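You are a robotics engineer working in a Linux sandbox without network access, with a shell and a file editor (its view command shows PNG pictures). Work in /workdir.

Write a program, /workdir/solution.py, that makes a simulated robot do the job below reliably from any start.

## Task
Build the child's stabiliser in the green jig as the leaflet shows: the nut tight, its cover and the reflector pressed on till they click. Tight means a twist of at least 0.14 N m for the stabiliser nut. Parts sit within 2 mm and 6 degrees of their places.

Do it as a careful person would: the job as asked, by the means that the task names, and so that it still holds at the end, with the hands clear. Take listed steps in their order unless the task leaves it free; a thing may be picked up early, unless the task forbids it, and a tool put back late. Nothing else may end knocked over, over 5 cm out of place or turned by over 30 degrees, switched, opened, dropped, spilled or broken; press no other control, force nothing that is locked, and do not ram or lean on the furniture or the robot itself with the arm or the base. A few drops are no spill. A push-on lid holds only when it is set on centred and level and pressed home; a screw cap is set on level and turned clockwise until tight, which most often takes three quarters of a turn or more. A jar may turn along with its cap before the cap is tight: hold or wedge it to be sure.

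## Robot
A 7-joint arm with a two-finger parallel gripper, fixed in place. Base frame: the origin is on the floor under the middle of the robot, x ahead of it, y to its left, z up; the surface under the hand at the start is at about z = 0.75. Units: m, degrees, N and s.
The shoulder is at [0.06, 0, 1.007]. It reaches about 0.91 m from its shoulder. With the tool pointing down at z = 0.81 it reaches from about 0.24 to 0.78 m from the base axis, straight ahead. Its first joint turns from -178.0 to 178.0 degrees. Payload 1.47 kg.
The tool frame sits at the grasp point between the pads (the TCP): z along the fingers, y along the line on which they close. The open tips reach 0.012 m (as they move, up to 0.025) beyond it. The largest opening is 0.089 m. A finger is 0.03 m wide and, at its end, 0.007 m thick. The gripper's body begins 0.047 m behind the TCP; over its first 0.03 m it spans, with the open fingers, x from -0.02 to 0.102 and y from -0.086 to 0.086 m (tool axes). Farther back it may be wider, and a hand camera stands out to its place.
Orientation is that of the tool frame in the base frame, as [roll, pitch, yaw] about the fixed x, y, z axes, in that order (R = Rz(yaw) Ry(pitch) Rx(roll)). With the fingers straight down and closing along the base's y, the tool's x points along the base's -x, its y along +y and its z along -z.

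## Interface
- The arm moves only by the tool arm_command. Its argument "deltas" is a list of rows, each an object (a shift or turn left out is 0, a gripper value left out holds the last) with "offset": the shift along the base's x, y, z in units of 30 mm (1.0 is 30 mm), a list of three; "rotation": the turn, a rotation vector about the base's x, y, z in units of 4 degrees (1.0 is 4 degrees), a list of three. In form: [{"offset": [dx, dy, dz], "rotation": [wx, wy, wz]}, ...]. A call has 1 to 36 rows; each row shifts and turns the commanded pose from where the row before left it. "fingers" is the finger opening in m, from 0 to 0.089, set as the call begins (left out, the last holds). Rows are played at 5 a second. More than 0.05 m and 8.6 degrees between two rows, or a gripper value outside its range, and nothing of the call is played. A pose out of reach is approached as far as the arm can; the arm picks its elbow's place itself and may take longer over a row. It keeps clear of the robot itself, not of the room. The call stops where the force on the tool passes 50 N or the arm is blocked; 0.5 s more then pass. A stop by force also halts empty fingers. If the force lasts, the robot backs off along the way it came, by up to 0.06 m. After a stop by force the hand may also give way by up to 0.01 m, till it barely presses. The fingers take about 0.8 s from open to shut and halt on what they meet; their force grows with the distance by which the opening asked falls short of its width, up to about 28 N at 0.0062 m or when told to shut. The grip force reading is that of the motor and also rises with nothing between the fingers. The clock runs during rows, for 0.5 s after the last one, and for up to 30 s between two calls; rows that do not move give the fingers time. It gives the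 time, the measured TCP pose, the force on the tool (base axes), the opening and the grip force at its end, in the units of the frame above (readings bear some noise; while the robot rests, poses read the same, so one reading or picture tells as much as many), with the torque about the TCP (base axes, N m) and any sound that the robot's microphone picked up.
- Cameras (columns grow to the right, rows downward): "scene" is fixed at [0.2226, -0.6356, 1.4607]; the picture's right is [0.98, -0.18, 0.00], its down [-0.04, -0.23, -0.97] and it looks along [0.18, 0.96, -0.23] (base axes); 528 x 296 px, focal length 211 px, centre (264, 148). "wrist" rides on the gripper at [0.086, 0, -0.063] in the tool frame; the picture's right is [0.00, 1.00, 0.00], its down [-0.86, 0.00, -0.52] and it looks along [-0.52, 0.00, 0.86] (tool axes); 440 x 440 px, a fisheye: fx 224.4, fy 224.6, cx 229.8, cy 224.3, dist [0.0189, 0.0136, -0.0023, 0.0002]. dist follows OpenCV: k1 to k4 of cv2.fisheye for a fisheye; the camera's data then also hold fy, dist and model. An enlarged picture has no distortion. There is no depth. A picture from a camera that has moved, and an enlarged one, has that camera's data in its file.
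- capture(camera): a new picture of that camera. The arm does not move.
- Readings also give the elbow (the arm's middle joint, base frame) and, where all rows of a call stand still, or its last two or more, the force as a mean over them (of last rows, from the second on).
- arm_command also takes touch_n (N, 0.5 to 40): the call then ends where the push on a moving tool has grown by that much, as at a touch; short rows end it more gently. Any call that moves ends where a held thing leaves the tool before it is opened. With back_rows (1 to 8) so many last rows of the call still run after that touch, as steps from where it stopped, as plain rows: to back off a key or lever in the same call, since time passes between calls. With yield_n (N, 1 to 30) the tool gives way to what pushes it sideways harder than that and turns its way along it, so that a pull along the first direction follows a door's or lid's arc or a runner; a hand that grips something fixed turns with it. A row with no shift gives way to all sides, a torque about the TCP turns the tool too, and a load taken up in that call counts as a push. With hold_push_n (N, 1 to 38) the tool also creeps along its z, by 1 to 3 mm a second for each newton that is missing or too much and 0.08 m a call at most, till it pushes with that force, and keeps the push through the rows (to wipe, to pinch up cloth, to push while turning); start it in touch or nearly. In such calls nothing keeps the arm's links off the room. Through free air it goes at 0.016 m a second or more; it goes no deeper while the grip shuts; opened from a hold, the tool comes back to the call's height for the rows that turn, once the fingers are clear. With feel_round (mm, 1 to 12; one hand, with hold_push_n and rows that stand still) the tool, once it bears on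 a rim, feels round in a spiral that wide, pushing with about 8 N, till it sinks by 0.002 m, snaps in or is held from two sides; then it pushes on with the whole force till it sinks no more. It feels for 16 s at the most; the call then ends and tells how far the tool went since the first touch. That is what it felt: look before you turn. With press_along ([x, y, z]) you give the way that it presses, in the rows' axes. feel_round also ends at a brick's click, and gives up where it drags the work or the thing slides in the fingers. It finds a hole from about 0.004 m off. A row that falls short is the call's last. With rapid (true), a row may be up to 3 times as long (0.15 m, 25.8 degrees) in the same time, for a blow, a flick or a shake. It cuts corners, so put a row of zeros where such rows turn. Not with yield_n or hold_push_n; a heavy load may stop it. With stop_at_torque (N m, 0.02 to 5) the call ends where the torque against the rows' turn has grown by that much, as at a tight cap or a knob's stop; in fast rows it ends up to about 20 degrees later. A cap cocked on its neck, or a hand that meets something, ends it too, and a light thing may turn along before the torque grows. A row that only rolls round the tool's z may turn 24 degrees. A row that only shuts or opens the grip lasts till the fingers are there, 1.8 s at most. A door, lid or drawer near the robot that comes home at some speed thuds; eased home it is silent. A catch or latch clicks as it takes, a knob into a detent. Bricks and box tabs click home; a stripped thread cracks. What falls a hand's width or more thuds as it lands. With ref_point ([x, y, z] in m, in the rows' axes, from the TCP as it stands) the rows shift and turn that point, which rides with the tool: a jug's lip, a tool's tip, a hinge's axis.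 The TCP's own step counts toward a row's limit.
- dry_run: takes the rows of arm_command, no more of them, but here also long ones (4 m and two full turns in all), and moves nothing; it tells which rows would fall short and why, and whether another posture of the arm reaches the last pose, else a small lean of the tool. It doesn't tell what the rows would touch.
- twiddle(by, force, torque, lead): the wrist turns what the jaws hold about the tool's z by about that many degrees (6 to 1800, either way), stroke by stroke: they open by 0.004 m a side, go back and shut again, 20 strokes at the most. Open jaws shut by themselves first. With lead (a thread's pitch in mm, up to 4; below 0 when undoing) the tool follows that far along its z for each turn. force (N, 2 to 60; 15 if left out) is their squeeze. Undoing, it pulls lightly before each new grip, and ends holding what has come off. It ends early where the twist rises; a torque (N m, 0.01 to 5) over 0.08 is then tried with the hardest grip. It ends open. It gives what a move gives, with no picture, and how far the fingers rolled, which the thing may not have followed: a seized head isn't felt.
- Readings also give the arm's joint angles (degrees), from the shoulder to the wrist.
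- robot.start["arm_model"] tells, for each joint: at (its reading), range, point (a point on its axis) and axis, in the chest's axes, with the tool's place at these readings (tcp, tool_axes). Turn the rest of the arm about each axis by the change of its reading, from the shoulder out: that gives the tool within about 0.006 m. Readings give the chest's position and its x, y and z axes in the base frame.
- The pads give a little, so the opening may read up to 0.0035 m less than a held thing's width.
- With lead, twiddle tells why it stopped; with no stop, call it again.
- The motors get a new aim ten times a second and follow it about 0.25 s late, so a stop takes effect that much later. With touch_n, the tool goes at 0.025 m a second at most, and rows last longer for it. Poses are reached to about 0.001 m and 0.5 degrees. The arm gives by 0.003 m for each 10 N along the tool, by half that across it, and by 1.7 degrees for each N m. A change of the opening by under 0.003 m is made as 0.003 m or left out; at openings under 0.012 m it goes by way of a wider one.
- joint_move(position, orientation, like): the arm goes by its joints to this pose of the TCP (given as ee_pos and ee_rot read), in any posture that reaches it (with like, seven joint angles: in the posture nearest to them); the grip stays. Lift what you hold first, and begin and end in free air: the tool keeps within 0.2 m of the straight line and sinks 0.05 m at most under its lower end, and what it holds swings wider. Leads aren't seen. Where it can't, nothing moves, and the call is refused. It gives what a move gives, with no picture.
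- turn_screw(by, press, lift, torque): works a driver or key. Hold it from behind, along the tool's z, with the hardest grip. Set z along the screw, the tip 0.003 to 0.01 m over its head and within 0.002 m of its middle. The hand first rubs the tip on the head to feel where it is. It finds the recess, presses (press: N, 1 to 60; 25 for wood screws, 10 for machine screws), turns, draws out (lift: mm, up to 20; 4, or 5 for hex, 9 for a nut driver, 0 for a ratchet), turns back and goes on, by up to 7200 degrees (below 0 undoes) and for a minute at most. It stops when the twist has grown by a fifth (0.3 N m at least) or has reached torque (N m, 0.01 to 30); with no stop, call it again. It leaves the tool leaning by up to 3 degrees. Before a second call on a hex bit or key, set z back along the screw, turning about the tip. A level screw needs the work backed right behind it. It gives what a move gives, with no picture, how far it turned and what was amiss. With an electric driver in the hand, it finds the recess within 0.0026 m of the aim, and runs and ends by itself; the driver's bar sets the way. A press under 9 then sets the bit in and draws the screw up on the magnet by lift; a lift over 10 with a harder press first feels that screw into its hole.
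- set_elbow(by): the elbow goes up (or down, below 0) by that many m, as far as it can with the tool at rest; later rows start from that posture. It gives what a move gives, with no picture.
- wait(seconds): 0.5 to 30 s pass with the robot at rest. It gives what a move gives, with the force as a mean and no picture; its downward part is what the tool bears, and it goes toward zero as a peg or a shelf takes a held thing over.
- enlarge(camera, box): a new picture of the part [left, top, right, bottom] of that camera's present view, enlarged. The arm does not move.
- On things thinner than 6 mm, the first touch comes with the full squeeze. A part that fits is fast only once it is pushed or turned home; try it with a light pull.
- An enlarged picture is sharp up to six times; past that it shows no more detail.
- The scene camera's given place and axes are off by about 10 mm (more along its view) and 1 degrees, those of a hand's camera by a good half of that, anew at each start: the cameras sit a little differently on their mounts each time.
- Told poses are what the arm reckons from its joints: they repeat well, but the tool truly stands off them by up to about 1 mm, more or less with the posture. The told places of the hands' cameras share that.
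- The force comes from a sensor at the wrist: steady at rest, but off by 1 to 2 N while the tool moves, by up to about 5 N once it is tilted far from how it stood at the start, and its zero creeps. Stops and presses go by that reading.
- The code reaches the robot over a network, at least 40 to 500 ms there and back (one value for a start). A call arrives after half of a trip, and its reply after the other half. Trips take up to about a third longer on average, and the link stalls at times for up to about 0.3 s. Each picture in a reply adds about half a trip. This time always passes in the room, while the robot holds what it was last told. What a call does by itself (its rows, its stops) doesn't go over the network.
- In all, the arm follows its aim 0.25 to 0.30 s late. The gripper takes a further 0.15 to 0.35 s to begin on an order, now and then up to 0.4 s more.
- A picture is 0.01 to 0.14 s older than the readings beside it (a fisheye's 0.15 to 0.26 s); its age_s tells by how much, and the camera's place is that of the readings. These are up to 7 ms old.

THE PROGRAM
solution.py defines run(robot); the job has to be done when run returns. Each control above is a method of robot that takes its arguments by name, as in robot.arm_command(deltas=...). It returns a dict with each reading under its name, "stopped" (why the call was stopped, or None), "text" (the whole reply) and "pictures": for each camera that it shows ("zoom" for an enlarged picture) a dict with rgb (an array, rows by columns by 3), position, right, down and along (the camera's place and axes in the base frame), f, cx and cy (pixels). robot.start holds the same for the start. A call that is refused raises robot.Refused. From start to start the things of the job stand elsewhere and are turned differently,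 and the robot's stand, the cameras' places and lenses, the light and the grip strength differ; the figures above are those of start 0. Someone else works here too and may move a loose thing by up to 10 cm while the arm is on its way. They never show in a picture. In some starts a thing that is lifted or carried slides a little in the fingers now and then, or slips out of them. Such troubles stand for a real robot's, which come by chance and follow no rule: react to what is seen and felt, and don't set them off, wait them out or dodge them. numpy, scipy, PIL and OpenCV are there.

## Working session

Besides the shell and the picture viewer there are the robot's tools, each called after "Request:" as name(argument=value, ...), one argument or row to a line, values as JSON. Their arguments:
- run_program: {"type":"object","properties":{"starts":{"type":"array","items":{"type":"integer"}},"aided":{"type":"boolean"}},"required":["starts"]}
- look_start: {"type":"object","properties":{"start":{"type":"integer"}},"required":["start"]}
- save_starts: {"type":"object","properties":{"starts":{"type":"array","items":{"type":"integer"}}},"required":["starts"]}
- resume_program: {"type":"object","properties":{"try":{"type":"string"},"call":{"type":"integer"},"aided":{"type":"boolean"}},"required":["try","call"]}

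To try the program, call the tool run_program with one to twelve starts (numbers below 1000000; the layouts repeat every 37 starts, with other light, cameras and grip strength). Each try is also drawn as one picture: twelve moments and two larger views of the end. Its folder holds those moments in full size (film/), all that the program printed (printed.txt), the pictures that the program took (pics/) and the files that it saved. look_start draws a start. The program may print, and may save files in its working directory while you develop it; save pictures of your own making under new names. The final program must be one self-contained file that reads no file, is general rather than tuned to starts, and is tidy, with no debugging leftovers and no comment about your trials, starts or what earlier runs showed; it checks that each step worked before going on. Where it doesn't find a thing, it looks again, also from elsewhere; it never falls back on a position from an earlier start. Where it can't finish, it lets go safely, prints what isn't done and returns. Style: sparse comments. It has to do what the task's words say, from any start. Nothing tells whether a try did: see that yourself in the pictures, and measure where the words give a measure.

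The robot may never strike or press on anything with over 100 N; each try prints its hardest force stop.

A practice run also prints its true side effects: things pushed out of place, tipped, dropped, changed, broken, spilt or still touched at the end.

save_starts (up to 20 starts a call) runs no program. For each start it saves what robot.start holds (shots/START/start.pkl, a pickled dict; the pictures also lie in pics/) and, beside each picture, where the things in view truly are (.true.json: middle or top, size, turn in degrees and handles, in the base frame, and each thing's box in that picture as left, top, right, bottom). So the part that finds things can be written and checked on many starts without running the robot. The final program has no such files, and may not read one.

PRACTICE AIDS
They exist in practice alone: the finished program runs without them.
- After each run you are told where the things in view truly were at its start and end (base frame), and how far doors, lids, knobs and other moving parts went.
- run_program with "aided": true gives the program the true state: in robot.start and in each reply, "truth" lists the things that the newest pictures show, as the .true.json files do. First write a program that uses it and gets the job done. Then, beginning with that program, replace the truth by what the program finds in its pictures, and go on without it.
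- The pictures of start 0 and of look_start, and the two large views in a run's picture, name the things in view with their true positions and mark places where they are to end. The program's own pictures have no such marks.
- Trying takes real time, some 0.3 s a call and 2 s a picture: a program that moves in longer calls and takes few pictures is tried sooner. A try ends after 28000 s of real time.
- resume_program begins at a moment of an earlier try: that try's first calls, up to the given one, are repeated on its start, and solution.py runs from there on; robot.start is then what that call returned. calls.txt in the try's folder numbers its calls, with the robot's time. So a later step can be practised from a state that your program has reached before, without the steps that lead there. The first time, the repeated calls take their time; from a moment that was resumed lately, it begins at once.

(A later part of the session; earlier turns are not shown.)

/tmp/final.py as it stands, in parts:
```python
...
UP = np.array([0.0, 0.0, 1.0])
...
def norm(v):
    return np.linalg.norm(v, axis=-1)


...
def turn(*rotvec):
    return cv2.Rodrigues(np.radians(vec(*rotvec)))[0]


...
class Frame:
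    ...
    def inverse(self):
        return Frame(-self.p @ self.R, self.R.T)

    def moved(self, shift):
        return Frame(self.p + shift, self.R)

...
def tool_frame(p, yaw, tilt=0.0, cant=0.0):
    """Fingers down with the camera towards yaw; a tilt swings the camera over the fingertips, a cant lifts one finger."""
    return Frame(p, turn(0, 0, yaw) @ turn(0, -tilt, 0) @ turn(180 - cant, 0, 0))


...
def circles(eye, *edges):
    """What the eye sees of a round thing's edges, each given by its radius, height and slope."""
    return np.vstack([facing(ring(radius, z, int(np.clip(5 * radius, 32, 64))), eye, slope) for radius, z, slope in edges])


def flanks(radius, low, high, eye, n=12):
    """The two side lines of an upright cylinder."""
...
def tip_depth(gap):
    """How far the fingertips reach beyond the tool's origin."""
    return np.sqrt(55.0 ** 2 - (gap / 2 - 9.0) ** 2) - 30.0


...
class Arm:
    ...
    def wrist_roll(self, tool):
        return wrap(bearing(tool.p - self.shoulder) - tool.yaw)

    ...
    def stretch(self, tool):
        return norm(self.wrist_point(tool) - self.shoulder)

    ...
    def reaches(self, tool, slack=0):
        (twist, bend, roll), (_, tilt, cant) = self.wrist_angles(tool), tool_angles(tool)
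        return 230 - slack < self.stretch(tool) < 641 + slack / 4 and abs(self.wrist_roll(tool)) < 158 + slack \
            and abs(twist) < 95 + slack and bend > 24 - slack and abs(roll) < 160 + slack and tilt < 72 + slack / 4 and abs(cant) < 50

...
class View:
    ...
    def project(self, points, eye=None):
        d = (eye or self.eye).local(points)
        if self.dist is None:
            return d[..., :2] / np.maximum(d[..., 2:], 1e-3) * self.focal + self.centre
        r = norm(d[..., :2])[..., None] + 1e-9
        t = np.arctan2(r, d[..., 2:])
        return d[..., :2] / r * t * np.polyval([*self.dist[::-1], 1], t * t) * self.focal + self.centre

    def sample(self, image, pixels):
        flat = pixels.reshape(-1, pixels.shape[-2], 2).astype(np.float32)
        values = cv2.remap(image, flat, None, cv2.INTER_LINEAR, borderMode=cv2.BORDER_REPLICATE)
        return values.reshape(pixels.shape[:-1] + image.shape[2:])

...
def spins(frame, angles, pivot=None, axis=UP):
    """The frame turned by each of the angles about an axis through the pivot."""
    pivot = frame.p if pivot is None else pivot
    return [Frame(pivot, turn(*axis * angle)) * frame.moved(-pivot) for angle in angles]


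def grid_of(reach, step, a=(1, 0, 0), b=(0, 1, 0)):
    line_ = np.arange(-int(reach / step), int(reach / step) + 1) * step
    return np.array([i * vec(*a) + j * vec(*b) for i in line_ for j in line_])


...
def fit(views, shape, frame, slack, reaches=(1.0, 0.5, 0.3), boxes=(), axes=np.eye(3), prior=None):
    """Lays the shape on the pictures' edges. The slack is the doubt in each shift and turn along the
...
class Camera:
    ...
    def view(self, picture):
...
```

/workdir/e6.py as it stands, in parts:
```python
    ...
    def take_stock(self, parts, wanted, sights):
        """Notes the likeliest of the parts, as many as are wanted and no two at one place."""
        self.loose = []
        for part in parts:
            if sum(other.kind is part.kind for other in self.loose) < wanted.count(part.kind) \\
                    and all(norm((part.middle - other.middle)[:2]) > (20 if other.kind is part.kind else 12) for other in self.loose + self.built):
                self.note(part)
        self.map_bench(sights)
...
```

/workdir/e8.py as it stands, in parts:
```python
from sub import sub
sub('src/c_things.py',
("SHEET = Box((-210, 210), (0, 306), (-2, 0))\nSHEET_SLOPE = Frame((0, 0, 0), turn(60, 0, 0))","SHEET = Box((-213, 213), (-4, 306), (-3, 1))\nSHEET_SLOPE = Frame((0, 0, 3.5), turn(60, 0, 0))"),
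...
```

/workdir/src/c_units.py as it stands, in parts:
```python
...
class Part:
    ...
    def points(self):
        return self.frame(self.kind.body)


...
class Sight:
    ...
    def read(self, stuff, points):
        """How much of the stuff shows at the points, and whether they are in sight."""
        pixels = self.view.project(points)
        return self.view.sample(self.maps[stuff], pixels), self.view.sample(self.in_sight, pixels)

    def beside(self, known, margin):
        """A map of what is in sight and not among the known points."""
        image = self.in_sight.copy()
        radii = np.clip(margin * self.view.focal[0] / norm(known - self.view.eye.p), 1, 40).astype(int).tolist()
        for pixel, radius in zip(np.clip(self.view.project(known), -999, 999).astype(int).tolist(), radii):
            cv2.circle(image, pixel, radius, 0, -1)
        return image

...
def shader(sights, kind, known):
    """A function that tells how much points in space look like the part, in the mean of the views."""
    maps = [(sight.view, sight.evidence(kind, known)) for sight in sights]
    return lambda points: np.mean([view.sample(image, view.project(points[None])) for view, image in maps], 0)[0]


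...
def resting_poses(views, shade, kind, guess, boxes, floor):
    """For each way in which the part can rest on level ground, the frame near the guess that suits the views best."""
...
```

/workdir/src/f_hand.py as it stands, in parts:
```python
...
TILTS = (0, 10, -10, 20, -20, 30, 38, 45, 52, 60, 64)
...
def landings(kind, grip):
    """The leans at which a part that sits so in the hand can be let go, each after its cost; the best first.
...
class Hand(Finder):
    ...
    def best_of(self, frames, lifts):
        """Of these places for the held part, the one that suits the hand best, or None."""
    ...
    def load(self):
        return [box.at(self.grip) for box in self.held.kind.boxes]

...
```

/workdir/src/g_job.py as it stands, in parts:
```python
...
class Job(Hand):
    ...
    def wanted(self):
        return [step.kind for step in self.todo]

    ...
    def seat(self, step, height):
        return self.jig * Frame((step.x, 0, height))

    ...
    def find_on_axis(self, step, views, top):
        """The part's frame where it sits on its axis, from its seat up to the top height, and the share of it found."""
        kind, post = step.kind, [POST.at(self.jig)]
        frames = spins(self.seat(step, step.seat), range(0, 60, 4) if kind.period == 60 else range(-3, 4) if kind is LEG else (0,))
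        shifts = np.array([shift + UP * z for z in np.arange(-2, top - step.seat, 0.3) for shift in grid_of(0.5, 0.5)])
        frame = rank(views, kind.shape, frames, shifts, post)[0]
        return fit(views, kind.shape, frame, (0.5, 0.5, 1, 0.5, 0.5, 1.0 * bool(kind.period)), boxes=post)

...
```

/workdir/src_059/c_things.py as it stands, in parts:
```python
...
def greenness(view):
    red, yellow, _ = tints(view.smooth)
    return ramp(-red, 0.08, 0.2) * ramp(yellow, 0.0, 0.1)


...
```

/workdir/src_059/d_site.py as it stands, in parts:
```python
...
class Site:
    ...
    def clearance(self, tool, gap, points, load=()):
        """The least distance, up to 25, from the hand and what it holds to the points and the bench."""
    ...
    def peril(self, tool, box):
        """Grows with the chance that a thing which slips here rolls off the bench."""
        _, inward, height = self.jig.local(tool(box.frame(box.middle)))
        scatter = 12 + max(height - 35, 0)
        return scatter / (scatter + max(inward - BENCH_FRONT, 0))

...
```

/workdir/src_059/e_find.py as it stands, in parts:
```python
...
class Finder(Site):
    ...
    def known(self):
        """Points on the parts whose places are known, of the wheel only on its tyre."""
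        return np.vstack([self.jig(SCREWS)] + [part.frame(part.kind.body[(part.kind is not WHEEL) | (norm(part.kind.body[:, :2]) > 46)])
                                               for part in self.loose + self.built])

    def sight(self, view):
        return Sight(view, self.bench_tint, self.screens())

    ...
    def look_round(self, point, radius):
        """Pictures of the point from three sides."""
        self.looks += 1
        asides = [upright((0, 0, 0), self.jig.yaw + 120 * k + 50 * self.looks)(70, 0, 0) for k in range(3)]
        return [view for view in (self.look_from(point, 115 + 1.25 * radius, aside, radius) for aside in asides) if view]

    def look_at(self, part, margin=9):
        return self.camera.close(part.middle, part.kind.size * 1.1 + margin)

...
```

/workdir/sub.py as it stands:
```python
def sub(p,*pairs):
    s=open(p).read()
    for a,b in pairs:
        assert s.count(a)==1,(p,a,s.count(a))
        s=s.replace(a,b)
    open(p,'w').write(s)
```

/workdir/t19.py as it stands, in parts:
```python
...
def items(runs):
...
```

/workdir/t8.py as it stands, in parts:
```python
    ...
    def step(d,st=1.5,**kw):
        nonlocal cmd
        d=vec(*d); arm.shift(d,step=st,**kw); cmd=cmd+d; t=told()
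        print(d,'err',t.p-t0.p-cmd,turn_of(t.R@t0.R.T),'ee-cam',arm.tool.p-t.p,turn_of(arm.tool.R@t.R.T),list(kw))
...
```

```bash
cd /workdir && cat src/f_hand.py
```

```text
# ---------------------------------------------------------------- picking and placing

TILTS = (0, 10, -10, 20, -20, 30, 38, 45, 52, 60, 64)
# The pads reach a washer that lies flat only with their corners, best of all at a steep tilt.
# For each tilt: how far the lowest corner belongs ahead of the washer's middle, and the merit.
CORNER_GRIPS = {60: (2, 0), 55: (1.8, -4), 50: (1.5, -10), 40: (0, -18), 15: (-1, -20), 10: (-3, -20), 0: (-3, -22), -10: (3, -22)}
Plan = namedtuple("Plan", "tool gap room rough")


def pad_depth(up, room, across):
    """How deep the fingertips may go past a point with that much room under it, in the tool's axes."""
    return (room - 15 * abs(up[0]) - across * up[0]) / -up[2]


def tilt_of(up):
    return np.degrees(np.arctan2(up[0], -up[2]))


def landings(kind, grip):
    """The leans at which a part that sits so in the hand can be let go, each after its cost; the best first.
    It drops by as much as the fingertips reach below it."""
    squat, own_tilt = kind.size < kind.width, tilt_of(grip.R[:, 2])
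    leans = vec(0, 5, 10, 15, *[29] * int(squat), *[90, 100, *range(120, 181, 15)] * (kind is not LEG))
    tilts = own_tilt - np.sign(own_tilt) * leans
    ups = np.array([np.sin(np.radians(tilts)), 0 * tilts, -np.cos(np.radians(tilts))])
    middles, halves = half_hand(kind.width)
    below = (grip(kind.body) @ ups).min(0) - middles @ ups + halves @ np.abs(ups)
    costs = np.interp(leans, (0, 30, 90, 100, 120), (0, 5 if squat else 15, 20, 25, 65)) + 5 * np.maximum(below.max(0) - 0.5, 0)
    possible = (below[2:].max(0) < 0) & (np.abs(tilts) < 72)
    return sorted(zip(costs[possible], leans[possible]))


def squared(grip, kind, centring=1):
    """The part's frame in the tool once the pads have set it square and drawn it to the middle."""
    pivot, axis = grip(kind.grip), np.cross((0, 1, 0), grip.R[:, 2])
    return spins(grip, (np.degrees(np.arcsin(grip.R[1, 2])),), pivot, axis / norm(axis))[0].moved(-pivot * (0, centring, 0))


class Hand(Finder):
    def __init__(self, robot):
        super().__init__(robot)
        self.held = self.grip = None
        self.best_support = 0.0
        self.failed_grips = []

    def lies_flat(self, part):
        return part.kind is WASHER and part.frame.lean < 12 and not self.on_stand(part) and norm((part.frame.p - self.jig.p)[:2]) > 8

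    def wheel_under(self, part):
        """The mounted wheel if the part lies on it. Until the nut is on, it tips under a light push."""
        return next((other for other in self.built if other.kind is WHEEL and 15 < norm((part.middle - other.frame.p)[:2]) < 56
                     and RECESS_FLOOR - 4 < part.points()[:, 2].min() - other.frame.p[2] < 25), None)

    def ease(self, tool):
        """Less for a wrist near its limit, and for each like grip that has failed."""
        roll = self.arm.wrist_roll(tool)
        failures = sum(norm(turn_of(tool.R @ other.R.T)) < 18 and norm(other.p - tool.p) < 60 for other in self.failed_grips)
        return -abs(roll + 60) / 50 - max(0, abs(roll) - 150) / 4 - 12 * failures

    def corner_grips(self, part):
        for yaw, (tilt, (ahead, merit)) in product(range(0, 360, 5), CORNER_GRIPS.items()):
            corner = upright(part.frame.p, yaw)(ahead, 0, 1.2)
            tool = tool_frame(corner, yaw, tilt) * Frame((np.copysign(15, tilt), 0, -tip_depth(part.kind.width)))
            yield merit + self.ease(tool), tool

    def grips(self, part, rough):
        """The tool frames from which the fingers can close on the part, with their merits.
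        A rough grip is only good for moving the part to a better place; the roughest are canted."""
        kind, axis, lean = part.kind, part.frame.R[:, 2], part.frame.lean
        point = part.frame(kind.grip if lean < 135 else UP * (kind.low + 1.2))
        height = max(2.5, point[2] - self.on_ground(point)[2])
        if kind is LEG:
            best, period, offsets = part.frame.yaw + 180, 360, (0, 180)
        elif 12 < lean < 168 and not (rough and lean < 45):
            best, period, offsets = bearing(axis), 180, [half + off for half in (0, 180) for off in (range(-24, 25, 6) if rough else (0,))]
        else:
            best, period, offsets = part.frame.yaw + 30, kind.period * (kind is NUT), range(0, 360, 5 if rough else 10)
        cants = (0, 6, -6, 10, -10, 14, -14) if kind is LEG else (10, -10, 20, -20) if rough > 1 else (0,)
        for offset, tilt, cant in product(offsets, TILTS + (34, 41, 48, 56) * bool(rough), cants):
            R = tool_frame(point, best + offset, tilt, cant).R
            own_tilt = tilt_of(axis @ R)
            merit = self.ease(Frame(point, R)) - abs(own_tilt) / 2 - abs(tilt) / 10
            merit -= (abs(wrap(offset, period)) / 2 if period else 0) + abs(cant) / 3 + 10 * bool(cant)
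            for across in (0, 5, -5, 9, -9, 12, -12) + (14, -14) * bool(rough):
                deepest = min(14, pad_depth(R[2], height - min(1.5, height / 5) - (kind.width / 2 + 12) * abs(R[2, 1]), across))
                if abs(own_tilt) < 66 and lean < 45 and (not rough or kind is WHEEL):
                    deepest = min(deepest, pad_depth(axis @ R, kind.grip[2] - kind.low, across))
                if cant:
                    deepest = min(deepest, 2.5 + kind.width / 2 * abs(R[2, 1]))
                options = []
                for depth in {deepest, min(deepest, 4), min(deepest, 2)} if lean > 45 else {deepest}:
                    if depth > (1.5 if rough else 1.8) + kind.width / 2 * abs(R[2, 1]):
                        tool = Frame(point - R @ vec(across, 0, tip_depth(kind.width) - depth), R)
                        costs = [cost for cost, _ in landings(kind, tool.inverse() * part.frame)] if lean > 45 else [0]
                        options.append((merit + 3 * min(depth, 15 - abs(across), 6) + depth / 4 - abs(across) / 4 - min(costs, default=80), tool))
                yield from sorted(options, key=lambda option: -option[0])[:1]

    def plan_pick(self, part, more=np.zeros((0, 3)), rough=0):
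        """The best way to take the part. Where it is hemmed in, the hand stands aside and one closing
        finger sweeps it to the middle."""
        arm, width, slack, flat = self.arm, part.kind.width, 13 * bool(rough), self.lies_flat(part)
        points, own = np.vstack([self.obstacles([part]), more]), part.points()
        points = points[points[:, 2] > max(self.on_ground(part.frame(part.kind.grip))[2], flat * part.frame.p[2] + 0.5) + 0.5]
        points, clutter = (p[norm(p - part.middle) < 420] for p in (points, self.clutter))
        rolls = part.kind is REFLECTOR or part.frame.lean > 12
        sides = (0,) if self.on_stand(part) or flat or rolls and not rough or rough > 1 else (0, 9, -9, 18, -18, 27, -27)
        grips, spares = self.corner_grips(part) if flat else self.grips(part, rough), (7, 4) if rough or flat else (14, 7)
        options = [(merit + spare / 2 - abs(side) / 2 - (8 + 16 * rolls) * (side != 0), tool, side, width + spare + 2 * abs(side))
                   for merit, tool in grips if arm.stretch(tool) < 655 for side in sides for spare in spares]
        best, plan = -np.inf, None
        for merit, tool, side, gap in sorted(options, key=lambda option: -option[0]):
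            if merit + 34 <= best:
                break
            tool, need, room = tool.moved(tool.R[:, 1] * side), max((1.2, 0.4, 0.4 - flat)[rough], (best - merit - 10) / 3), 8
            if gap > OPEN or self.clearance(tool, gap, points[::11]) <= need or not arm.reaches(tool, slack):
                continue
            for up, opening in [(0, gap), (0, width), (0, (gap + width) / 2)] + list(product((8, 18, 35, 60, 90), (gap, width))):
                room = min(room, self.clearance(arm.pulled_in(tool.moved(UP * up)), opening, points))
                if room <= need:
                    break
            else:
                merit += 3 * room + 2 * min(self.clearance(tool, gap, clutter), 5)
                if merit > best and arm.reaches(tool.moved(UP * 40), slack) and self.clearance(tool.moved(UP * 4), gap, own) > 1:
                    best, plan = merit, Plan(tool, gap, room, rough)
        return plan

    def best_plan(self, part):
        plan = self.plan_pick(part)
        for rough, wanted_room in ((1, 3), (2, 1.5)):
            if plan is None or plan.room < wanted_room:
                plan = max(plan, self.plan_pick(part, rough=rough), key=lambda plan: plan.room - plan.rough if plan else -9)
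        return plan

    def lower(self, goal, touch=4):
        """Goes gently to the goal; tells whether it got there untouched."""
        near = goal.moved(UP * 4)
        if self.arm.tool.p[2] > near.p[2] + 2 and not self.arm.move(near, step=4.0, touch_n=touch):
            return False
        return self.arm.move(goal, step=1.5, touch_n=touch)

    def pick(self, part):
        """Takes the part up; tells whether the grip is good enough to mount it with."""
        kind, arm = part.kind, self.arm
        above = self.measure(part)
        plan, flat, wheel = self.best_plan(part), self.lies_flat(part), self.wheel_under(part)
        failures = sum(norm(tool.p - part.middle) < 40 for tool in self.failed_grips)
        cramped = plan is None or plan.room < (8 if failures % 4 == 3 else 1.2) or plan.rough and kind is WHEEL
        if cramped and (self.turn_wheel(wheel, part, plan) if wheel else self.drag(part)) or plan is None:
            self.failed_grips.append(part.frame)
            self.forget(part)
            raise Trouble(f"the fingers cannot close on the {kind.name} where it lay")
        self.failed_grips.append(plan.tool)
        arm.fingers(plan.gap)
        self.go(plan.tool.moved(UP * (part.points()[:, 2].max() - part.frame(kind.grip)[2] + 28)))
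        self.forget(part)
        seen = self.pinpoint(part, above)
        tool = upright(seen(kind.grip), wrap(seen.yaw - part.frame.yaw) * bool(kind.period)) * plan.tool.moved(-part.frame(kind.grip))
        part.frame = seen
        thin = flat or seen(kind.grip)[2] - self.on_ground(seen(kind.grip))[2] < 4
        if not self.lower(tool.moved(-UP * (0.8 if wheel else 7) * thin), 4):
            if arm.tool.p[2] > tool.p[2] + 2.5:
                raise Trouble(f"the fingers met something beside the {kind.name}")
            if not flat:
                arm.shift(UP * (0.1 + max(0, tip_depth(kind.width) - tip_depth(arm.gap)) if thin else 1.0))
        grip = arm.tool.inverse() * part.frame
        arm.fingers(0)
        self.held, self.best_support = part, 0.0
        self.grip = grip.moved(-grip(kind.grip) * (0, 1, 0)) if kind is LEG else squared(grip, kind)
        self.check_grip()
        good = flat or not plan.rough and part.frame.lean < 45
        if good:
            self.regauge(5.0 if part.fallen and part.frame.lean > 1 else 0.3)
        on_bolt = self.built and norm((part.frame.p - self.jig.p)[:2]) < 12
        arm.shift(UP * max(20, self.level + 90 - part.frame.p[2] if on_bolt else 0), step=5)
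        self.check_grip()
        self.failed_grips.pop()
        self.finds = [find for find in self.finds if norm(find - part.middle) > 20]
        return good

    def plan_drag(self, part):
        """The shut hand's pose behind the part or on top of it and a free way along which to draw it into the open, or None."""
        arm, own, points, options = self.arm, part.points(), self.obstacles([part]), []
        points = points[norm(points - part.middle) < 420]
        walls, tall = (cKDTree(points[points[:, 2] > own[:, 2].min() + height, :size]) for height, size in ((2, 3), (12, 2)))
        clutter = cKDTree(self.clutter[:, :2])

        def presses(point):
            tools = [(abs(tilt) / 10 + abs(cant) / 3, tool_frame(point, yaw, tilt, cant) * Frame((15 * np.sign(tilt), 8 * np.sign(cant), -tip_depth(0))))
                     for yaw, tilt, cant in product(range(0, 360, 15), TILTS, (0, 20, -20, 40, -40))]
            return [tool for _, tool in sorted(tools, key=lambda tool: tool[0] + abs(arm.wrist_roll(tool[1])) / 50) if arm.stretch(tool) < 645]

        for heading, length in product(range(0, 360, 20), (45, 25)):
            way = upright((0, 0, 0), heading)(length, 0, 0)
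            rooms = [walls.query(own + way * share)[0].min() for share in (0, 0.2, 0.5, 1)]
            if min(rooms) > min(rooms[0] - 0.5, 4) and self.jig.local(own + way)[:, 1].min() > BENCH_FRONT + 20:
                end, rear = part.middle + way, -((own - part.middle) @ way).min() / length
                away = norm((end - arm.shoulder)[:2])
                gain = min(tall.query(end[:2])[0], 70) - away / 10 - max(away - 720, 0) + 3 * min(clutter.query(end[:2])[0], part.kind.size + 3)
                for back, bonus in ((rear + 4, 20), (0.6 * rear, 8), (0, 0), (-0.6 * rear, -15), (-0.88 * rear, -35)):
                    column = self.on_ground(part.middle - way * back / length) + UP * np.arange(3, 70, 0.5)[:, None]
                    inside = column[part.kind.contains(part.frame.local(column))]
                    point = inside[-1] if len(inside) else column[0] if back > rear else vec(*column[0, :2], own[:, 2].max())
                    options.append((gain + bonus, len(options), point, way))
        for _, _, point, way in sorted(options, reverse=True)[:60]:
            for tool in presses(point):
                poses = [tool.moved(way * share) for share in (0, 1, 0.5)] + [tool.moved(UP * up) for up in (12, 30)]
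                if all(self.clearance(pose, 0, points[::7]) > 2 and arm.reaches(pose, 10) for pose in poses) and self.clearance(tool.moved(UP * 2), 0, own) > 0 \
                        and all(self.clearance(pose, 0, points) > 2.5 for pose in poses + [arm.pulled_in(tool.moved(UP * 60))]):
                    return tool, way
        return None

    def drag(self, part):
        """Tells whether there was a way to draw the part into the open."""
        arm, plan = self.arm, self.plan_drag(part)
        if plan:
            tool, way = plan
            arm.fingers(0)
            self.go(tool.moved(UP * 25))
            self.lower(tool.moved(-UP * 5), 4)
            if arm.tool.p[2] < tool.p[2] + 4:
                arm.play(still(8) + [(way / 20, np.zeros(3))] * 20 + still(2), hold_push_n=6, press_along=DOWN)
            arm.shift(UP * 25, step=8)
        return plan is not None

    def tool_over(self, part, height, gap, yaws):
        """An upright tool with its fingertips that high on the part's axis, turned the way that leaves it most room."""
        points = self.obstacles([part])
        tools = [tool_frame(part.frame(0, 0, height) + UP * tip_depth(gap), yaw) for yaw in yaws]
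        tools = [tool for tool in tools if self.arm.reaches(tool) and abs(self.arm.wrist_roll(tool)) < 120]
        if not tools:
            raise Trouble("the hand cannot reach over the assembly")
        return max(tools, key=lambda tool: min(self.clearance(tool.moved(UP * 10), gap + 9, points), 12)
                   - abs(wrap(tool.yaw - self.jig.yaw - 180)) / 40)

    def turn_wheel(self, wheel, part, plan):
        """Turns the mounted wheel by its hub, if that brings the part on it to where the hand has more room."""
        start, options = part.frame, [(plan.room + 0.5 if plan else -10, 0, part.frame)]
        for angle in (60, 30, -30, -60, 90, -90, 120, -120, 150, -150, 180):
            part.frame = spins(start, (angle,), wheel.frame.p)[0]
            plan = self.plan_pick(part, rough=2 * self.lies_flat(part))
            options.append((plan.room - abs(angle) / 200 if plan else -9, angle, part.frame))
        _, angle, end = max(options, key=lambda option: option[0])
        part.frame = start
        if angle:
            tool = self.tool_over(wheel, 27, WHEEL.width, self.jig.yaw + vec(0, 180))
            self.arm.fingers(WHEEL.width + 9)
            self.go(tool.moved(UP * 35))
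            if self.lower(tool):
                self.arm.twiddle(by=-angle, force=10)
                part.frame = end
        return angle != 0

    def pinpoint(self, part, above):
        """The part's frame from the earlier picture and one taken just before the grip."""
        kind, view, screens = part.kind, self.look_at(part, 14), self.screens()
        slack = vec(2, 2, 0.7, 0, 0, 3 * bool(kind.period or part.frame.lean > 12)) + vec(0, 0, 0.5, 1, 1, 0) * (kind is LEG)

        def support(frame):
            return fit([view], kind.shape, frame, slack / 10, (0.4,), screens)[1]

        frame = search(view, kind.shape, [part.frame], grid_of(2.1, 0.15), screens)
        frame, _ = fit([above, view], kind.shape, frame, slack, (0.7, 0.4, 0.3), screens, prior=part.frame)
        if support(frame) > (0.3 if part.frame.lean > 45 else min(0.55, kind.bar + 0.05)):
            return frame
        # It lies at another height than it seemed, or it has rolled a little.
        ray = (part.middle - above.eye.p) / norm(part.middle - above.eye.p)
        frame = search(view, kind.shape, [part.frame], np.arange(-16, 12, 0.3)[:, None] * ray, screens)
        frame, _ = fit([above, view], kind.shape, frame, slack + (0, 0, 3, 4, 4, 0), (1.5, 1.0, 0.5, 0.3), screens)
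        rolled = search(view, kind.shape, [part.frame], grid_of(10, 0.3), screens)
        rolled, _ = fit([view], kind.shape, rolled, slack * (1, 1, 0.3, 1, 1, 3), (0.7, 0.4, 0.3), screens)
        if part.frame.lean > 12 and support(rolled) > max(0.45, support(frame) + 0.1):
            return rolled
        if support(frame) < (0.3 if part.fallen else min(0.45, kind.bar - 0.05)):
            raise Trouble(f"the {kind.name} is no longer where it was")
        return frame

    def holds(self):
        return -4 < self.arm.gap - self.held.kind.width < 2.5

    def check_grip(self):
        if not self.holds():
            raise Trouble(f"the {self.held.kind.name} is not in the fingers")

    def regauge(self, tilt_slack=0.3):
        """Finds how the part now sits in the fingers."""
        self.check_grip()
        part, kind = self.held, self.held.kind
        part.frame = self.arm.tool * self.grip
        view = self.camera.close(part.frame(25, 0, 4), 46) if kind is LEG else self.look_at(part)
        was, y = view.tool * squared(self.grip, kind, 0), view.tool.R[:, 1]
        axis = was.R[:, 2]
        axes, spin = np.c_[np.cross(y, axis), y, axis], 3 * (kind in (BOLT, NUT, LEG))
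        cant, shifts = np.degrees(np.arcsin(self.grip.R[1, 2])), grid_of(2, 0.2, *axes.T[:2])
        if abs(cant) > 3:  # the pads need not set a flat part square
            was = search(view, kind.shape, spins(was, np.linspace(0, -cant, 5), was(kind.grip), axes[:, 0]), shifts)
        frame = search(view, kind.shape, spins(was, range(0, 60, 4) if kind.period == 60 else (0,), axis=axis), shifts)
        slack = (1.5, 0.5, 1.0 if kind is WASHER else 0.15, 2 * (abs(cant) > 3), tilt_slack, spin * (kind is not LEG))
        frame, support = fit([view], kind.shape, frame, slack, (0.6, 0.4, 0.3), axes=axes)
        moved = self.best_support > 0 and norm(frame(kind.grip) - was(kind.grip)) > 1.5
        if moved or support < max(0.62, 0.85 * self.best_support):
            ray = (was(kind.grip) - view.eye.p) / norm(was(kind.grip) - view.eye.p)
            shifts = np.array([ray * a + np.cross(y, ray) * b for a in range(-12, 19, 2) for b in np.arange(-16, 16, 0.3)])
            slid = search(view, kind.shape, spins(was, range(-40, 41, 4), was(kind.grip), y), shifts)
            slid, slid_support = fit([view], kind.shape, slid, (3, 0.5, 3, 0, 4, spin), (0.6, 0.4, 0.3), axes=axes)
            if slid_support > support + (0.02 if self.best_support else 0.12):
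                frame, support = slid, slid_support
        self.best_support = max(self.best_support, support)
        x, y, z = view.tool.local(frame(kind.body)).T
        pinched = (np.abs(x) < 17) & (np.abs(y) > kind.width / 2 - 1.5) & (z < tip_depth(kind.width) + 1)
        if support < max(0.35, 0.68 * self.best_support) or not pinched.any():
            raise Trouble(f"the {kind.name} sits badly in the fingers")
        part.frame, self.grip = frame, view.tool.inverse() * frame

    def tool_for(self, frame):
        return frame * self.grip.inverse()

    def best_of(self, frames, lifts):
        """Of these places for the held part, the one that suits the hand best, or None."""
        arm, points, options = self.arm, self.obstacles(), []
        for frame in frames:
            tools = [self.tool_for(frame.moved(UP * up)) for up in lifts]
            if all(arm.reaches(tool) for tool in tools):
                room = [self.clearance(tool, arm.gap + 9, points) for tool in tools]
                if min(room) > -0.5:
                    side = abs(wrap(tools[0].yaw - self.jig.yaw - 180))
                    swing = abs(wrap(tools[0].yaw - arm.tool.yaw)) * (norm((frame.p - (arm.tool * self.grip).p)[:2]) < 25)
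                    options.append((np.minimum(room, 12).sum() - side / 40 - swing / 10, len(options), frame))
        return max(options)[2] if options else None

    def load(self):
        return [box.at(self.grip) for box in self.held.kind.boxes]

    def carry(self, frame):
        self.go(self.tool_for(frame), self.load())

    def release(self):
        """Opens the fingers and gives the part that they held."""
        part, self.held = self.held, None
        part.frame, part.fallen = self.arm.tool * self.grip, False
        self.last_seen[part.kind] = part.middle
        self.arm.fingers(max(self.arm.gap, part.kind.width) + 9)
        return part

    def plan_rest(self):
        """A free place for the held part, as upright as the hand allows, or else lying so that it is easily stood up."""
        kind, points = self.held.kind, np.vstack([self.obstacles(), self.clutter])
        spots, axis = self.free_spots(kind), -self.grip.R[1] * np.sign(tilt_of(self.grip.R[:, 2]))

        def handy(frame):
            plan = self.plan_pick(Part(kind, frame))
            return plan and plan.room > 5 and self.arm.reaches(plan.tool, -5) and any(cost < 8 for cost, _ in landings(kind, plan.tool.inverse() * frame))

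        for (_, lean), spot in product(landings(kind, self.grip), spots):
            R = turn(*axis * lean)
            frame = Frame(spot - R @ kind.middle * (1, 1, 0) - UP * (kind.body @ R[2]).min(), R)
            frames = [frame for frame in spins(frame, range(0, 360, 15), spot)
                      if self.jig.local(frame(kind.body))[:, 1].min() > BENCH_FRONT + 15
                      and min(box.at(frame).distance(points).min() for box in kind.boxes) > 4 and (lean != 90 or handy(frame))]
            frame = self.best_of(frames, (0, 30))
            if frame:
                return frame
        raise Lost(f"the {kind.name} cannot be put down")

    def put_down(self):
        frame = self.plan_rest()
        self.carry(frame.moved(UP * 18))
        self.lower(self.tool_for(frame.moved(-UP * 15)), 3)
        part = self.release()
        self.arm.rest()
        self.arm.shift(UP * 45, step=10)
        if frame.lean < 12:
            self.note(Part(part.kind, upright(frame.p, frame.yaw)))
```

```bash
cd /workdir && cp -r src src_066 && cat src/[a-g]_*.py > /tmp/f.py && awk 'length>140 {print FILENAME": "FNR": "length": "$0}' src/*.py; grep -n -B3 '^# -----\|^# A part.s frame' /tmp/f.py | head -80
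```

```text
src/c_units.py: 16: 146:     return np.vstack([circles(eye, (5.28, 33.4, 135), (5.86, 34, 90), (7.1, 34, 90), (7.55, 33.5, 45), (7.55, 0.45, 0)), flanks(7.5, 8, 32, eye)])
src/c_units.py: 108: 151: REFLECTOR = Kind("reflector", ["orange", "black", "steel"], reflector_shape, 0.7, 23, (0, 0, 10), 6, [(2.6, 0, 5), (11.5, 5, 12.2), (9.5, 12.2, 14.8)],
src/c_units.py: 132: 142:             "green": greenness(view), "bench": ramp(np.abs(red + yellow), 0.2, 0.1) * ramp(np.abs(red), 0.12, 0.07) * ramp(light, -1.1, -0.8)}
src/c_units.py: 328: 157:         frame, support = max((frame, support), fit(views, kind.shape, frame, (1, 1, 1, 4, 4, spin / 5), (0.8, 0.5, 0.3), boxes, frame.R), key=lambda f: f[1])
src/d_site.py: 78: 147:                     ways.append((sum(self.peril(pose, load[0]) if load else 4 for pose in way) + (not load) * max(pose.p[2] for pose in way), way))
src/d_site.py: 133: 155:                 options.append((pull + 2 * abs(side) + 3 * off_best + 0.3 * abs(arm.wrist_roll(tool) - arm.wrist_roll(arm.tool)), len(options), eye, tool))
src/e_find.py: 88: 144:                 finds = {other: score for other, score in finds.items() if other.kind is not part.kind or norm(other.middle - part.middle) > 20}
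src/e_find.py: 102: 147:                     and all(norm((part.middle - other.middle)[:2]) > (20 if other.kind is part.kind else 12) for other in self.loose + self.built):
src/e_find.py: 122: 141:             strange = sight.view.sample(sight.beside(known, 10) * sight.maps["no bench"].astype(np.float32), sight.view.project(spots)) > 0.5
src/e_find.py: 124: 144:             _, patches, stats, _ = cv2.connectedComponentsWithStats(cv2.morphologyEx(strange.astype(np.uint8), cv2.MORPH_OPEN, np.ones((4, 4))))
src/e_find.py: 206: 155:                 frame, support = best_of(resting_poses([view], shader([self.sight(view)], kind, self.known()), kind, part.middle, screens, self.on_ground))
src/f_hand.py: 95: 146:                         options.append((merit + 3 * min(depth, 15 - abs(across), 6) + depth / 4 - abs(across) / 4 - min(costs, default=80), tool))
src/f_hand.py: 188: 153:             tools = [(abs(tilt) / 10 + abs(cant) / 3, tool_frame(point, yaw, tilt, cant) * Frame((15 * np.sign(tilt), 8 * np.sign(cant), -tip_depth(0))))
src/f_hand.py: 190: 143:             return [tool for _, tool in sorted(tools, key=lambda tool: tool[0] + abs(arm.wrist_roll(tool[1])) / 50) if arm.stretch(tool) < 645]
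src/f_hand.py: 198: 144:                 gain = min(tall.query(end[:2])[0], 70) - away / 10 - max(away - 720, 0) + 3 * min(clutter.query(end[:2])[0], part.kind.size + 3)
src/f_hand.py: 207: 161:                 if all(self.clearance(pose, 0, points[::7]) > 2 and arm.reaches(pose, 10) for pose in poses) and self.clearance(tool.moved(UP * 2), 0, own) > 0 \
src/f_hand.py: 351: 154:             return plan and plan.room > 5 and self.arm.reaches(plan.tool, -5) and any(cost < 8 for cost, _ in landings(kind, plan.tool.inverse() * frame))
src/g_job.py: 204: 165:             leaning = [spun for lean in (0, 6, 12, 20, 30) for spun in spins(seat.frame * Frame((0, 0, 0), turn(0, lean, 0)), range(0, 360, 360 // (lean // 2 + 1)))]
src/g_job.py: 205: 153:             shifts = np.array([shift + UP * z for z in np.arange(step.stop - step.seat + 2, step.entry - step.seat + 3, 1.0) for shift in grid_of(3, 1)])
src/g_job.py: 216: 142:             frame, support = self.find_on_axis(step, self.look_round(part.middle, part.kind.size + 30) or [self.look_at(part)], step.stop + 4)
22-    """The job cannot be finished."""
23-
24-
25:# ---------------------------------------------------------------- geometry
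--
163-    return np.vstack([line((*f, low), (*f, high), n) for f in feet])
164-
165-
166:# ---------------------------------------------------------------- the arm
--
341-    return [(np.zeros(3), np.zeros(3))] * rows
342-
343-
344:# ---------------------------------------------------------------- pictures
--
544-        return self.view(self.arm.robot.enlarge(camera="wrist", box=box)["pictures"]["zoom"])
545-
546-
547:# ---------------------------------------------------------------- the things
--
622-        frames.append(best[1])
623-        reach, swing = 12, 3
624-    return fit([view], sheet_shape, frames[-1], (4, 4, 0, 0, 0, 1.5), (4, 2))[0] if max(scores) > 0.4 else None
625:# A part's frame lies at the foot of its axis.
--
951-    if support > 0.3 and frame.lean < 45:
952-        frame, support = max((frame, support), fit(views, kind.shape, frame, (1, 1, 1, 4, 4, spin / 5), (0.8, 0.5, 0.3), boxes, frame.R), key=lambda f: f[1])
953-    return frame, support and support * ramp(np.percentile(shade(frame(0.8 * kind.body + 0.2 * kind.middle)), 85), -0.1, 0.3)
954:# ---------------------------------------------------------------- the workplace
--
1174-            raise Trouble("the views of the jig do not agree")
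1175-
1176-
1177:# ---------------------------------------------------------------- finding the parts
--
1387-        return view
1388-
1389-
1390:# ---------------------------------------------------------------- picking and placing
--
1761-            self.note(Part(part.kind, upright(frame.p, frame.yaw)))
1762-
1763-
1764:# ---------------------------------------------------------------- the job
```

```bash
cd /workdir && cat sub.py && cat > t69.py <<'EOF'
from sub import sub
sub('src/c_units.py',
("# A part's frame lies at the foot of its axis.\n", "# ---------------------------------------------------------------- the parts\n\n# A part's frame lies at the foot of its axis.\n"),
("""    return np.vstack([circles(eye, (5.28, 33.4, 135), (5.86, 34, 90), (7.1, 34, 90), (7.55, 33.5, 45), (7.55, 0.45, 0)), flanks(7.5, 8, 32, eye)])
""","""    rims = circles(eye, (5.28, 33.4, 135), (5.86, 34, 90), (7.1, 34, 90), (7.55, 33.5, 45), (7.55, 0.45, 0))
    return np.vstack([rims, flanks(7.5, 8, 32, eye)])
"""),
("""0.7, 23, (0, 0, 10), 6, [(2.6, 0, 5), (11.5, 5, 12.2), (9.5, 12.2, 14.8)],
""","""0.7, 23, (0, 0, 10), 6,
                 [(2.6, 0, 5), (11.5, 5, 12.2), (9.5, 12.2, 14.8)],
"""),
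(""""green": greenness(view), "bench": ramp""",""""green": greenness(view),
            "bench": ramp"""),
("""        frame, support = max((frame, support), fit(views, kind.shape, frame, (1, 1, 1, 4, 4, spin / 5), (0.8, 0.5, 0.3), boxes, frame.R), key=lambda f: f[1])
""","""        refined = fit(views, kind.shape, frame, (1, 1, 1, 4, 4, spin / 5), (0.8, 0.5, 0.3), boxes, frame.R)
        frame, support = max((frame, support), refined, key=lambda f: f[1])
"""))
sub('src/d_site.py',
("""                    ways.append((sum(self.peril(pose, load[0]) if load else 4 for pose in way) + (not load) * max(pose.p[2] for pose in way), way))
""","""                    cost = sum(self.peril(pose, load[0]) for pose in way) if load else 4 * len(way) + max(pose.p[2] for pose in way)
                    ways.append((cost, way))
"""),
("""                options.append((pull + 2 * abs(side) + 3 * off_best + 0.3 * abs(arm.wrist_roll(tool) - arm.wrist_roll(arm.tool)), len(options), eye, tool))
""","""                swing = abs(arm.wrist_roll(tool) - arm.wrist_roll(arm.tool))
                options.append((pull + 2 * abs(side) + 3 * off_best + 0.3 * swing, len(options), eye, tool))
"""))
sub('src/e_find.py',
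("""                finds = {other: score for other, score in finds.items() if other.kind is not part.kind or norm(other.middle - part.middle) > 20}
""","""                finds = {other: score for other, score in finds.items()
                         if other.kind is not part.kind or norm(other.middle - part.middle) > 20}
"""),
("""            if sum(other.kind is part.kind for other in self.loose) < wanted.count(part.kind) \\
                    and all(norm((part.middle - other.middle)[:2]) > (20 if other.kind is part.kind else 12) for other in self.loose + self.built):
""","""            alone = all(norm((part.middle - other.middle)[:2]) > (20 if other.kind is part.kind else 12)
                        for other in self.loose + self.built)
            if alone and sum(other.kind is part.kind for other in self.loose) < wanted.count(part.kind):
"""),
("""            strange = sight.view.sample(sight.beside(known, 10) * sight.maps["no bench"].astype(np.float32), sight.view.project(spots)) > 0.5
""","""            unknown = sight.beside(known, 10) * sight.maps["no bench"].astype(np.float32)
            strange = sight.view.sample(unknown, sight.view.project(spots)) > 0.5
"""),
("""            _, patches, stats, _ = cv2.connectedComponentsWithStats(cv2.morphologyEx(strange.astype(np.uint8), cv2.MORPH_OPEN, np.ones((4, 4))))
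""","""            strange = cv2.morphologyEx(strange.astype(np.uint8), cv2.MORPH_OPEN, np.ones((4, 4)))
            _, patches, stats, _ = cv2.connectedComponentsWithStats(strange)
"""),
("""                frame, support = best_of(resting_poses([view], shader([self.sight(view)], kind, self.known()), kind, part.middle, screens, self.on_ground))
""","""                shade = shader([self.sight(view)], kind, self.known())
                frame, support = best_of(resting_poses([view], shade, kind, part.middle, screens, self.on_ground))
"""))
sub('src/f_hand.py',
("""                        options.append((merit + 3 * min(depth, 15 - abs(across), 6) + depth / 4 - abs(across) / 4 - min(costs, default=80), tool))
""","""                        hold = 3 * min(depth, 15 - abs(across), 6) + depth / 4 - abs(across) / 4
                        options.append((merit + hold - min(costs, default=80), tool))
"""),
("""            tools = [(abs(tilt) / 10 + abs(cant) / 3, tool_frame(point, yaw, tilt, cant) * Frame((15 * np.sign(tilt), 8 * np.sign(cant), -tip_depth(0))))
                     for yaw, tilt, cant in product(range(0, 360, 15), TILTS, (0, 20, -20, 40, -40))]
            return [tool for _, tool in sorted(tools, key=lambda tool: tool[0] + abs(arm.wrist_roll(tool[1])) / 50) if arm.stretch(tool) < 645]
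""","""            tools = []
            for yaw, tilt, cant in product(range(0, 360, 15), TILTS, (0, 20, -20, 40, -40)):
                tool = tool_frame(point, yaw, tilt, cant) * Frame((15 * np.sign(tilt), 8 * np.sign(cant), -tip_depth(0)))
                tools.append((abs(tilt) / 10 + abs(cant) / 3 + abs(arm.wrist_roll(tool)) / 50, len(tools), tool))
            return [tool for _, _, tool in sorted(tools) if arm.stretch(tool) < 645]
"""),
("""                gain = min(tall.query(end[:2])[0], 70) - away / 10 - max(away - 720, 0) + 3 * min(clutter.query(end[:2])[0], part.kind.size + 3)
""","""                gain = min(tall.query(end[:2])[0], 70) + 3 * min(clutter.query(end[:2])[0], part.kind.size + 3)
                gain -= away / 10 + max(away - 720, 0)
"""),
("""                if all(self.clearance(pose, 0, points[::7]) > 2 and arm.reaches(pose, 10) for pose in poses) and self.clearance(tool.moved(UP * 2), 0, own) > 0 \\
""","""                if all(self.clearance(pose, 0, points[::7]) > 2 and arm.reaches(pose, 10) for pose in poses) \\
                        and self.clearance(tool.moved(UP * 2), 0, own) > 0 \\
"""),
("""            return plan and plan.room > 5 and self.arm.reaches(plan.tool, -5) and any(cost < 8 for cost, _ in landings(kind, plan.tool.inverse() * frame))
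""","""            return plan and plan.room > 5 and self.arm.reaches(plan.tool, -5) \\
                and any(cost < 8 for cost, _ in landings(kind, plan.tool.inverse() * frame))
"""))
sub('src/g_job.py',
("""            leaning = [spun for lean in (0, 6, 12, 20, 30) for spun in spins(seat.frame * Frame((0, 0, 0), turn(0, lean, 0)), range(0, 360, 360 // (lean // 2 + 1)))]
            shifts = np.array([shift + UP * z for z in np.arange(step.stop - step.seat + 2, step.entry - step.seat + 3, 1.0) for shift in grid_of(3, 1)])
""","""            leaning = [spun for lean in (0, 6, 12, 20, 30)
                       for spun in spins(seat.frame * Frame((0, 0, 0), turn(0, lean, 0)), range(0, 360, 360 // (lean // 2 + 1)))]
            rises = np.arange(step.stop + 2, step.entry + 3, 1.0) - step.seat
            shifts = np.array([shift + UP * z for z in rises for shift in grid_of(3, 1)])
"""),
("""            frame, support = self.find_on_axis(step, self.look_round(part.middle, part.kind.size + 30) or [self.look_at(part)], step.stop + 4)
""","""            views = self.look_round(part.middle, part.kind.size + 30) or [self.look_at(part)]
            frame, support = self.find_on_axis(step, views, step.stop + 4)
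"""))
for f in ('src/c_things.py','src/c_units.py'):
    s=open(f).read().rstrip('\n')+'\n\n\n'; open(f,'w').write(s)
EOF
python3 t69.py && cat src/[a-g]_*.py > /tmp/f.py && python3 -c "import ast;ast.parse(open('/tmp/f.py').read())" && awk 'length>140' /tmp/f.py | wc -l; diff <(cat src_066/[a-g]_*.py) /tmp/f.py | head -150; ./mk.sh
```

```text
def sub(p,*pairs):
    s=open(p).read()
    for a,b in pairs:
        assert s.count(a)==1,(p,a,s.count(a))
        s=s.replace(a,b)
    open(p,'w').write(s)
0
624a625,628
> 
> 
> # ---------------------------------------------------------------- the parts
> 
640c644,645
<     return np.vstack([circles(eye, (5.28, 33.4, 135), (5.86, 34, 90), (7.1, 34, 90), (7.55, 33.5, 45), (7.55, 0.45, 0)), flanks(7.5, 8, 32, eye)])
---
>     rims = circles(eye, (5.28, 33.4, 135), (5.86, 34, 90), (7.1, 34, 90), (7.55, 33.5, 45), (7.55, 0.45, 0))
>     return np.vstack([rims, flanks(7.5, 8, 32, eye)])
732c737,738
< REFLECTOR = Kind("reflector", ["orange", "black", "steel"], reflector_shape, 0.7, 23, (0, 0, 10), 6, [(2.6, 0, 5), (11.5, 5, 12.2), (9.5, 12.2, 14.8)],
---
> REFLECTOR = Kind("reflector", ["orange", "black", "steel"], reflector_shape, 0.7, 23, (0, 0, 10), 6,
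>                  [(2.6, 0, 5), (11.5, 5, 12.2), (9.5, 12.2, 14.8)],
756c762,763
<             "green": greenness(view), "bench": ramp(np.abs(red + yellow), 0.2, 0.1) * ramp(np.abs(red), 0.12, 0.07) * ramp(light, -1.1, -0.8)}
---
>             "green": greenness(view),
>             "bench": ramp(np.abs(red + yellow), 0.2, 0.1) * ramp(np.abs(red), 0.12, 0.07) * ramp(light, -1.1, -0.8)}
952c959,960
<         frame, support = max((frame, support), fit(views, kind.shape, frame, (1, 1, 1, 4, 4, spin / 5), (0.8, 0.5, 0.3), boxes, frame.R), key=lambda f: f[1])
---
>         refined = fit(views, kind.shape, frame, (1, 1, 1, 4, 4, spin / 5), (0.8, 0.5, 0.3), boxes, frame.R)
>         frame, support = max((frame, support), refined, key=lambda f: f[1])
953a962,963
> 
> 
1031c1041,1042
<                     ways.append((sum(self.peril(pose, load[0]) if load else 4 for pose in way) + (not load) * max(pose.p[2] for pose in way), way))
---
>                     cost = sum(self.peril(pose, load[0]) for pose in way) if load else 4 * len(way) + max(pose.p[2] for pose in way)
>                     ways.append((cost, way))
1086c1097,1098
<                 options.append((pull + 2 * abs(side) + 3 * off_best + 0.3 * abs(arm.wrist_roll(tool) - arm.wrist_roll(arm.tool)), len(options), eye, tool))
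---
>                 swing = abs(arm.wrist_roll(tool) - arm.wrist_roll(arm.tool))
>                 options.append((pull + 2 * abs(side) + 3 * off_best + 0.3 * swing, len(options), eye, tool))
1264c1276,1277
<                 finds = {other: score for other, score in finds.items() if other.kind is not part.kind or norm(other.middle - part.middle) > 20}
---
>                 finds = {other: score for other, score in finds.items()
>                          if other.kind is not part.kind or norm(other.middle - part.middle) > 20}
1277,1278c1290,1292
<             if sum(other.kind is part.kind for other in self.loose) < wanted.count(part.kind) \
<                     and all(norm((part.middle - other.middle)[:2]) > (20 if other.kind is part.kind else 12) for other in self.loose + self.built):
---
>             alone = all(norm((part.middle - other.middle)[:2]) > (20 if other.kind is part.kind else 12)
>                         for other in self.loose + self.built)
>             if alone and sum(other.kind is part.kind for other in self.loose) < wanted.count(part.kind):
1298c1312,1313
<             strange = sight.view.sample(sight.beside(known, 10) * sight.maps["no bench"].astype(np.float32), sight.view.project(spots)) > 0.5
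---
>             unknown = sight.beside(known, 10) * sight.maps["no bench"].astype(np.float32)
>             strange = sight.view.sample(unknown, sight.view.project(spots)) > 0.5
1300c1315,1316
<             _, patches, stats, _ = cv2.connectedComponentsWithStats(cv2.morphologyEx(strange.astype(np.uint8), cv2.MORPH_OPEN, np.ones((4, 4))))
---
>             strange = cv2.morphologyEx(strange.astype(np.uint8), cv2.MORPH_OPEN, np.ones((4, 4)))
>             _, patches, stats, _ = cv2.connectedComponentsWithStats(strange)
1382c1398,1399
<                 frame, support = best_of(resting_poses([view], shader([self.sight(view)], kind, self.known()), kind, part.middle, screens, self.on_ground))
---
>                 shade = shader([self.sight(view)], kind, self.known())
>                 frame, support = best_of(resting_poses([view], shade, kind, part.middle, screens, self.on_ground))
1484c1501,1502
<                         options.append((merit + 3 * min(depth, 15 - abs(across), 6) + depth / 4 - abs(across) / 4 - min(costs, default=80), tool))
---
>                         hold = 3 * min(depth, 15 - abs(across), 6) + depth / 4 - abs(across) / 4
>                         options.append((merit + hold - min(costs, default=80), tool))
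1577,1579c1595,1599
<             tools = [(abs(tilt) / 10 + abs(cant) / 3, tool_frame(point, yaw, tilt, cant) * Frame((15 * np.sign(tilt), 8 * np.sign(cant), -tip_depth(0))))
<                      for yaw, tilt, cant in product(range(0, 360, 15), TILTS, (0, 20, -20, 40, -40))]
<             return [tool for _, tool in sorted(tools, key=lambda tool: tool[0] + abs(arm.wrist_roll(tool[1])) / 50) if arm.stretch(tool) < 645]
---
>             tools = []
>             for yaw, tilt, cant in product(range(0, 360, 15), TILTS, (0, 20, -20, 40, -40)):
>                 tool = tool_frame(point, yaw, tilt, cant) * Frame((15 * np.sign(tilt), 8 * np.sign(cant), -tip_depth(0)))
>                 tools.append((abs(tilt) / 10 + abs(cant) / 3 + abs(arm.wrist_roll(tool)) / 50, len(tools), tool))
>             return [tool for _, _, tool in sorted(tools) if arm.stretch(tool) < 645]
1587c1607,1608
<                 gain = min(tall.query(end[:2])[0], 70) - away / 10 - max(away - 720, 0) + 3 * min(clutter.query(end[:2])[0], part.kind.size + 3)
---
>                 gain = min(tall.query(end[:2])[0], 70) + 3 * min(clutter.query(end[:2])[0], part.kind.size + 3)
>                 gain -= away / 10 + max(away - 720, 0)
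1596c1617,1618
<                 if all(self.clearance(pose, 0, points[::7]) > 2 and arm.reaches(pose, 10) for pose in poses) and self.clearance(tool.moved(UP * 2), 0, own) > 0 \
---
>                 if all(self.clearance(pose, 0, points[::7]) > 2 and arm.reaches(pose, 10) for pose in poses) \
>                         and self.clearance(tool.moved(UP * 2), 0, own) > 0 \
1740c1762,1763
<             return plan and plan.room > 5 and self.arm.reaches(plan.tool, -5) and any(cost < 8 for cost, _ in landings(kind, plan.tool.inverse() * frame))
---
>             return plan and plan.room > 5 and self.arm.reaches(plan.tool, -5) \
>                 and any(cost < 8 for cost, _ in landings(kind, plan.tool.inverse() * frame))
1967,1968c1990,1993
<             leaning = [spun for lean in (0, 6, 12, 20, 30) for spun in spins(seat.frame * Frame((0, 0, 0), turn(0, lean, 0)), range(0, 360, 360 // (lean // 2 + 1)))]
<             shifts = np.array([shift + UP * z for z in np.arange(step.stop - step.seat + 2, step.entry - step.seat + 3, 1.0) for shift in grid_of(3, 1)])
---
>             leaning = [spun for lean in (0, 6, 12, 20, 30)
>                        for spun in spins(seat.frame * Frame((0, 0, 0), turn(0, lean, 0)), range(0, 360, 360 // (lean // 2 + 1)))]
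>             rises = np.arange(step.stop + 2, step.entry + 3, 1.0) - step.seat
>             shifts = np.array([shift + UP * z for z in rises for shift in grid_of(3, 1)])
1979c2004,2005
<             frame, support = self.find_on_axis(step, self.look_round(part.middle, part.kind.size + 30) or [self.look_at(part)], step.stop + 4)
---
>             views = self.look_round(part.middle, part.kind.size + 30) or [self.look_at(part)]
>             frame, support = self.find_on_axis(step, views, step.stop + 4)
```

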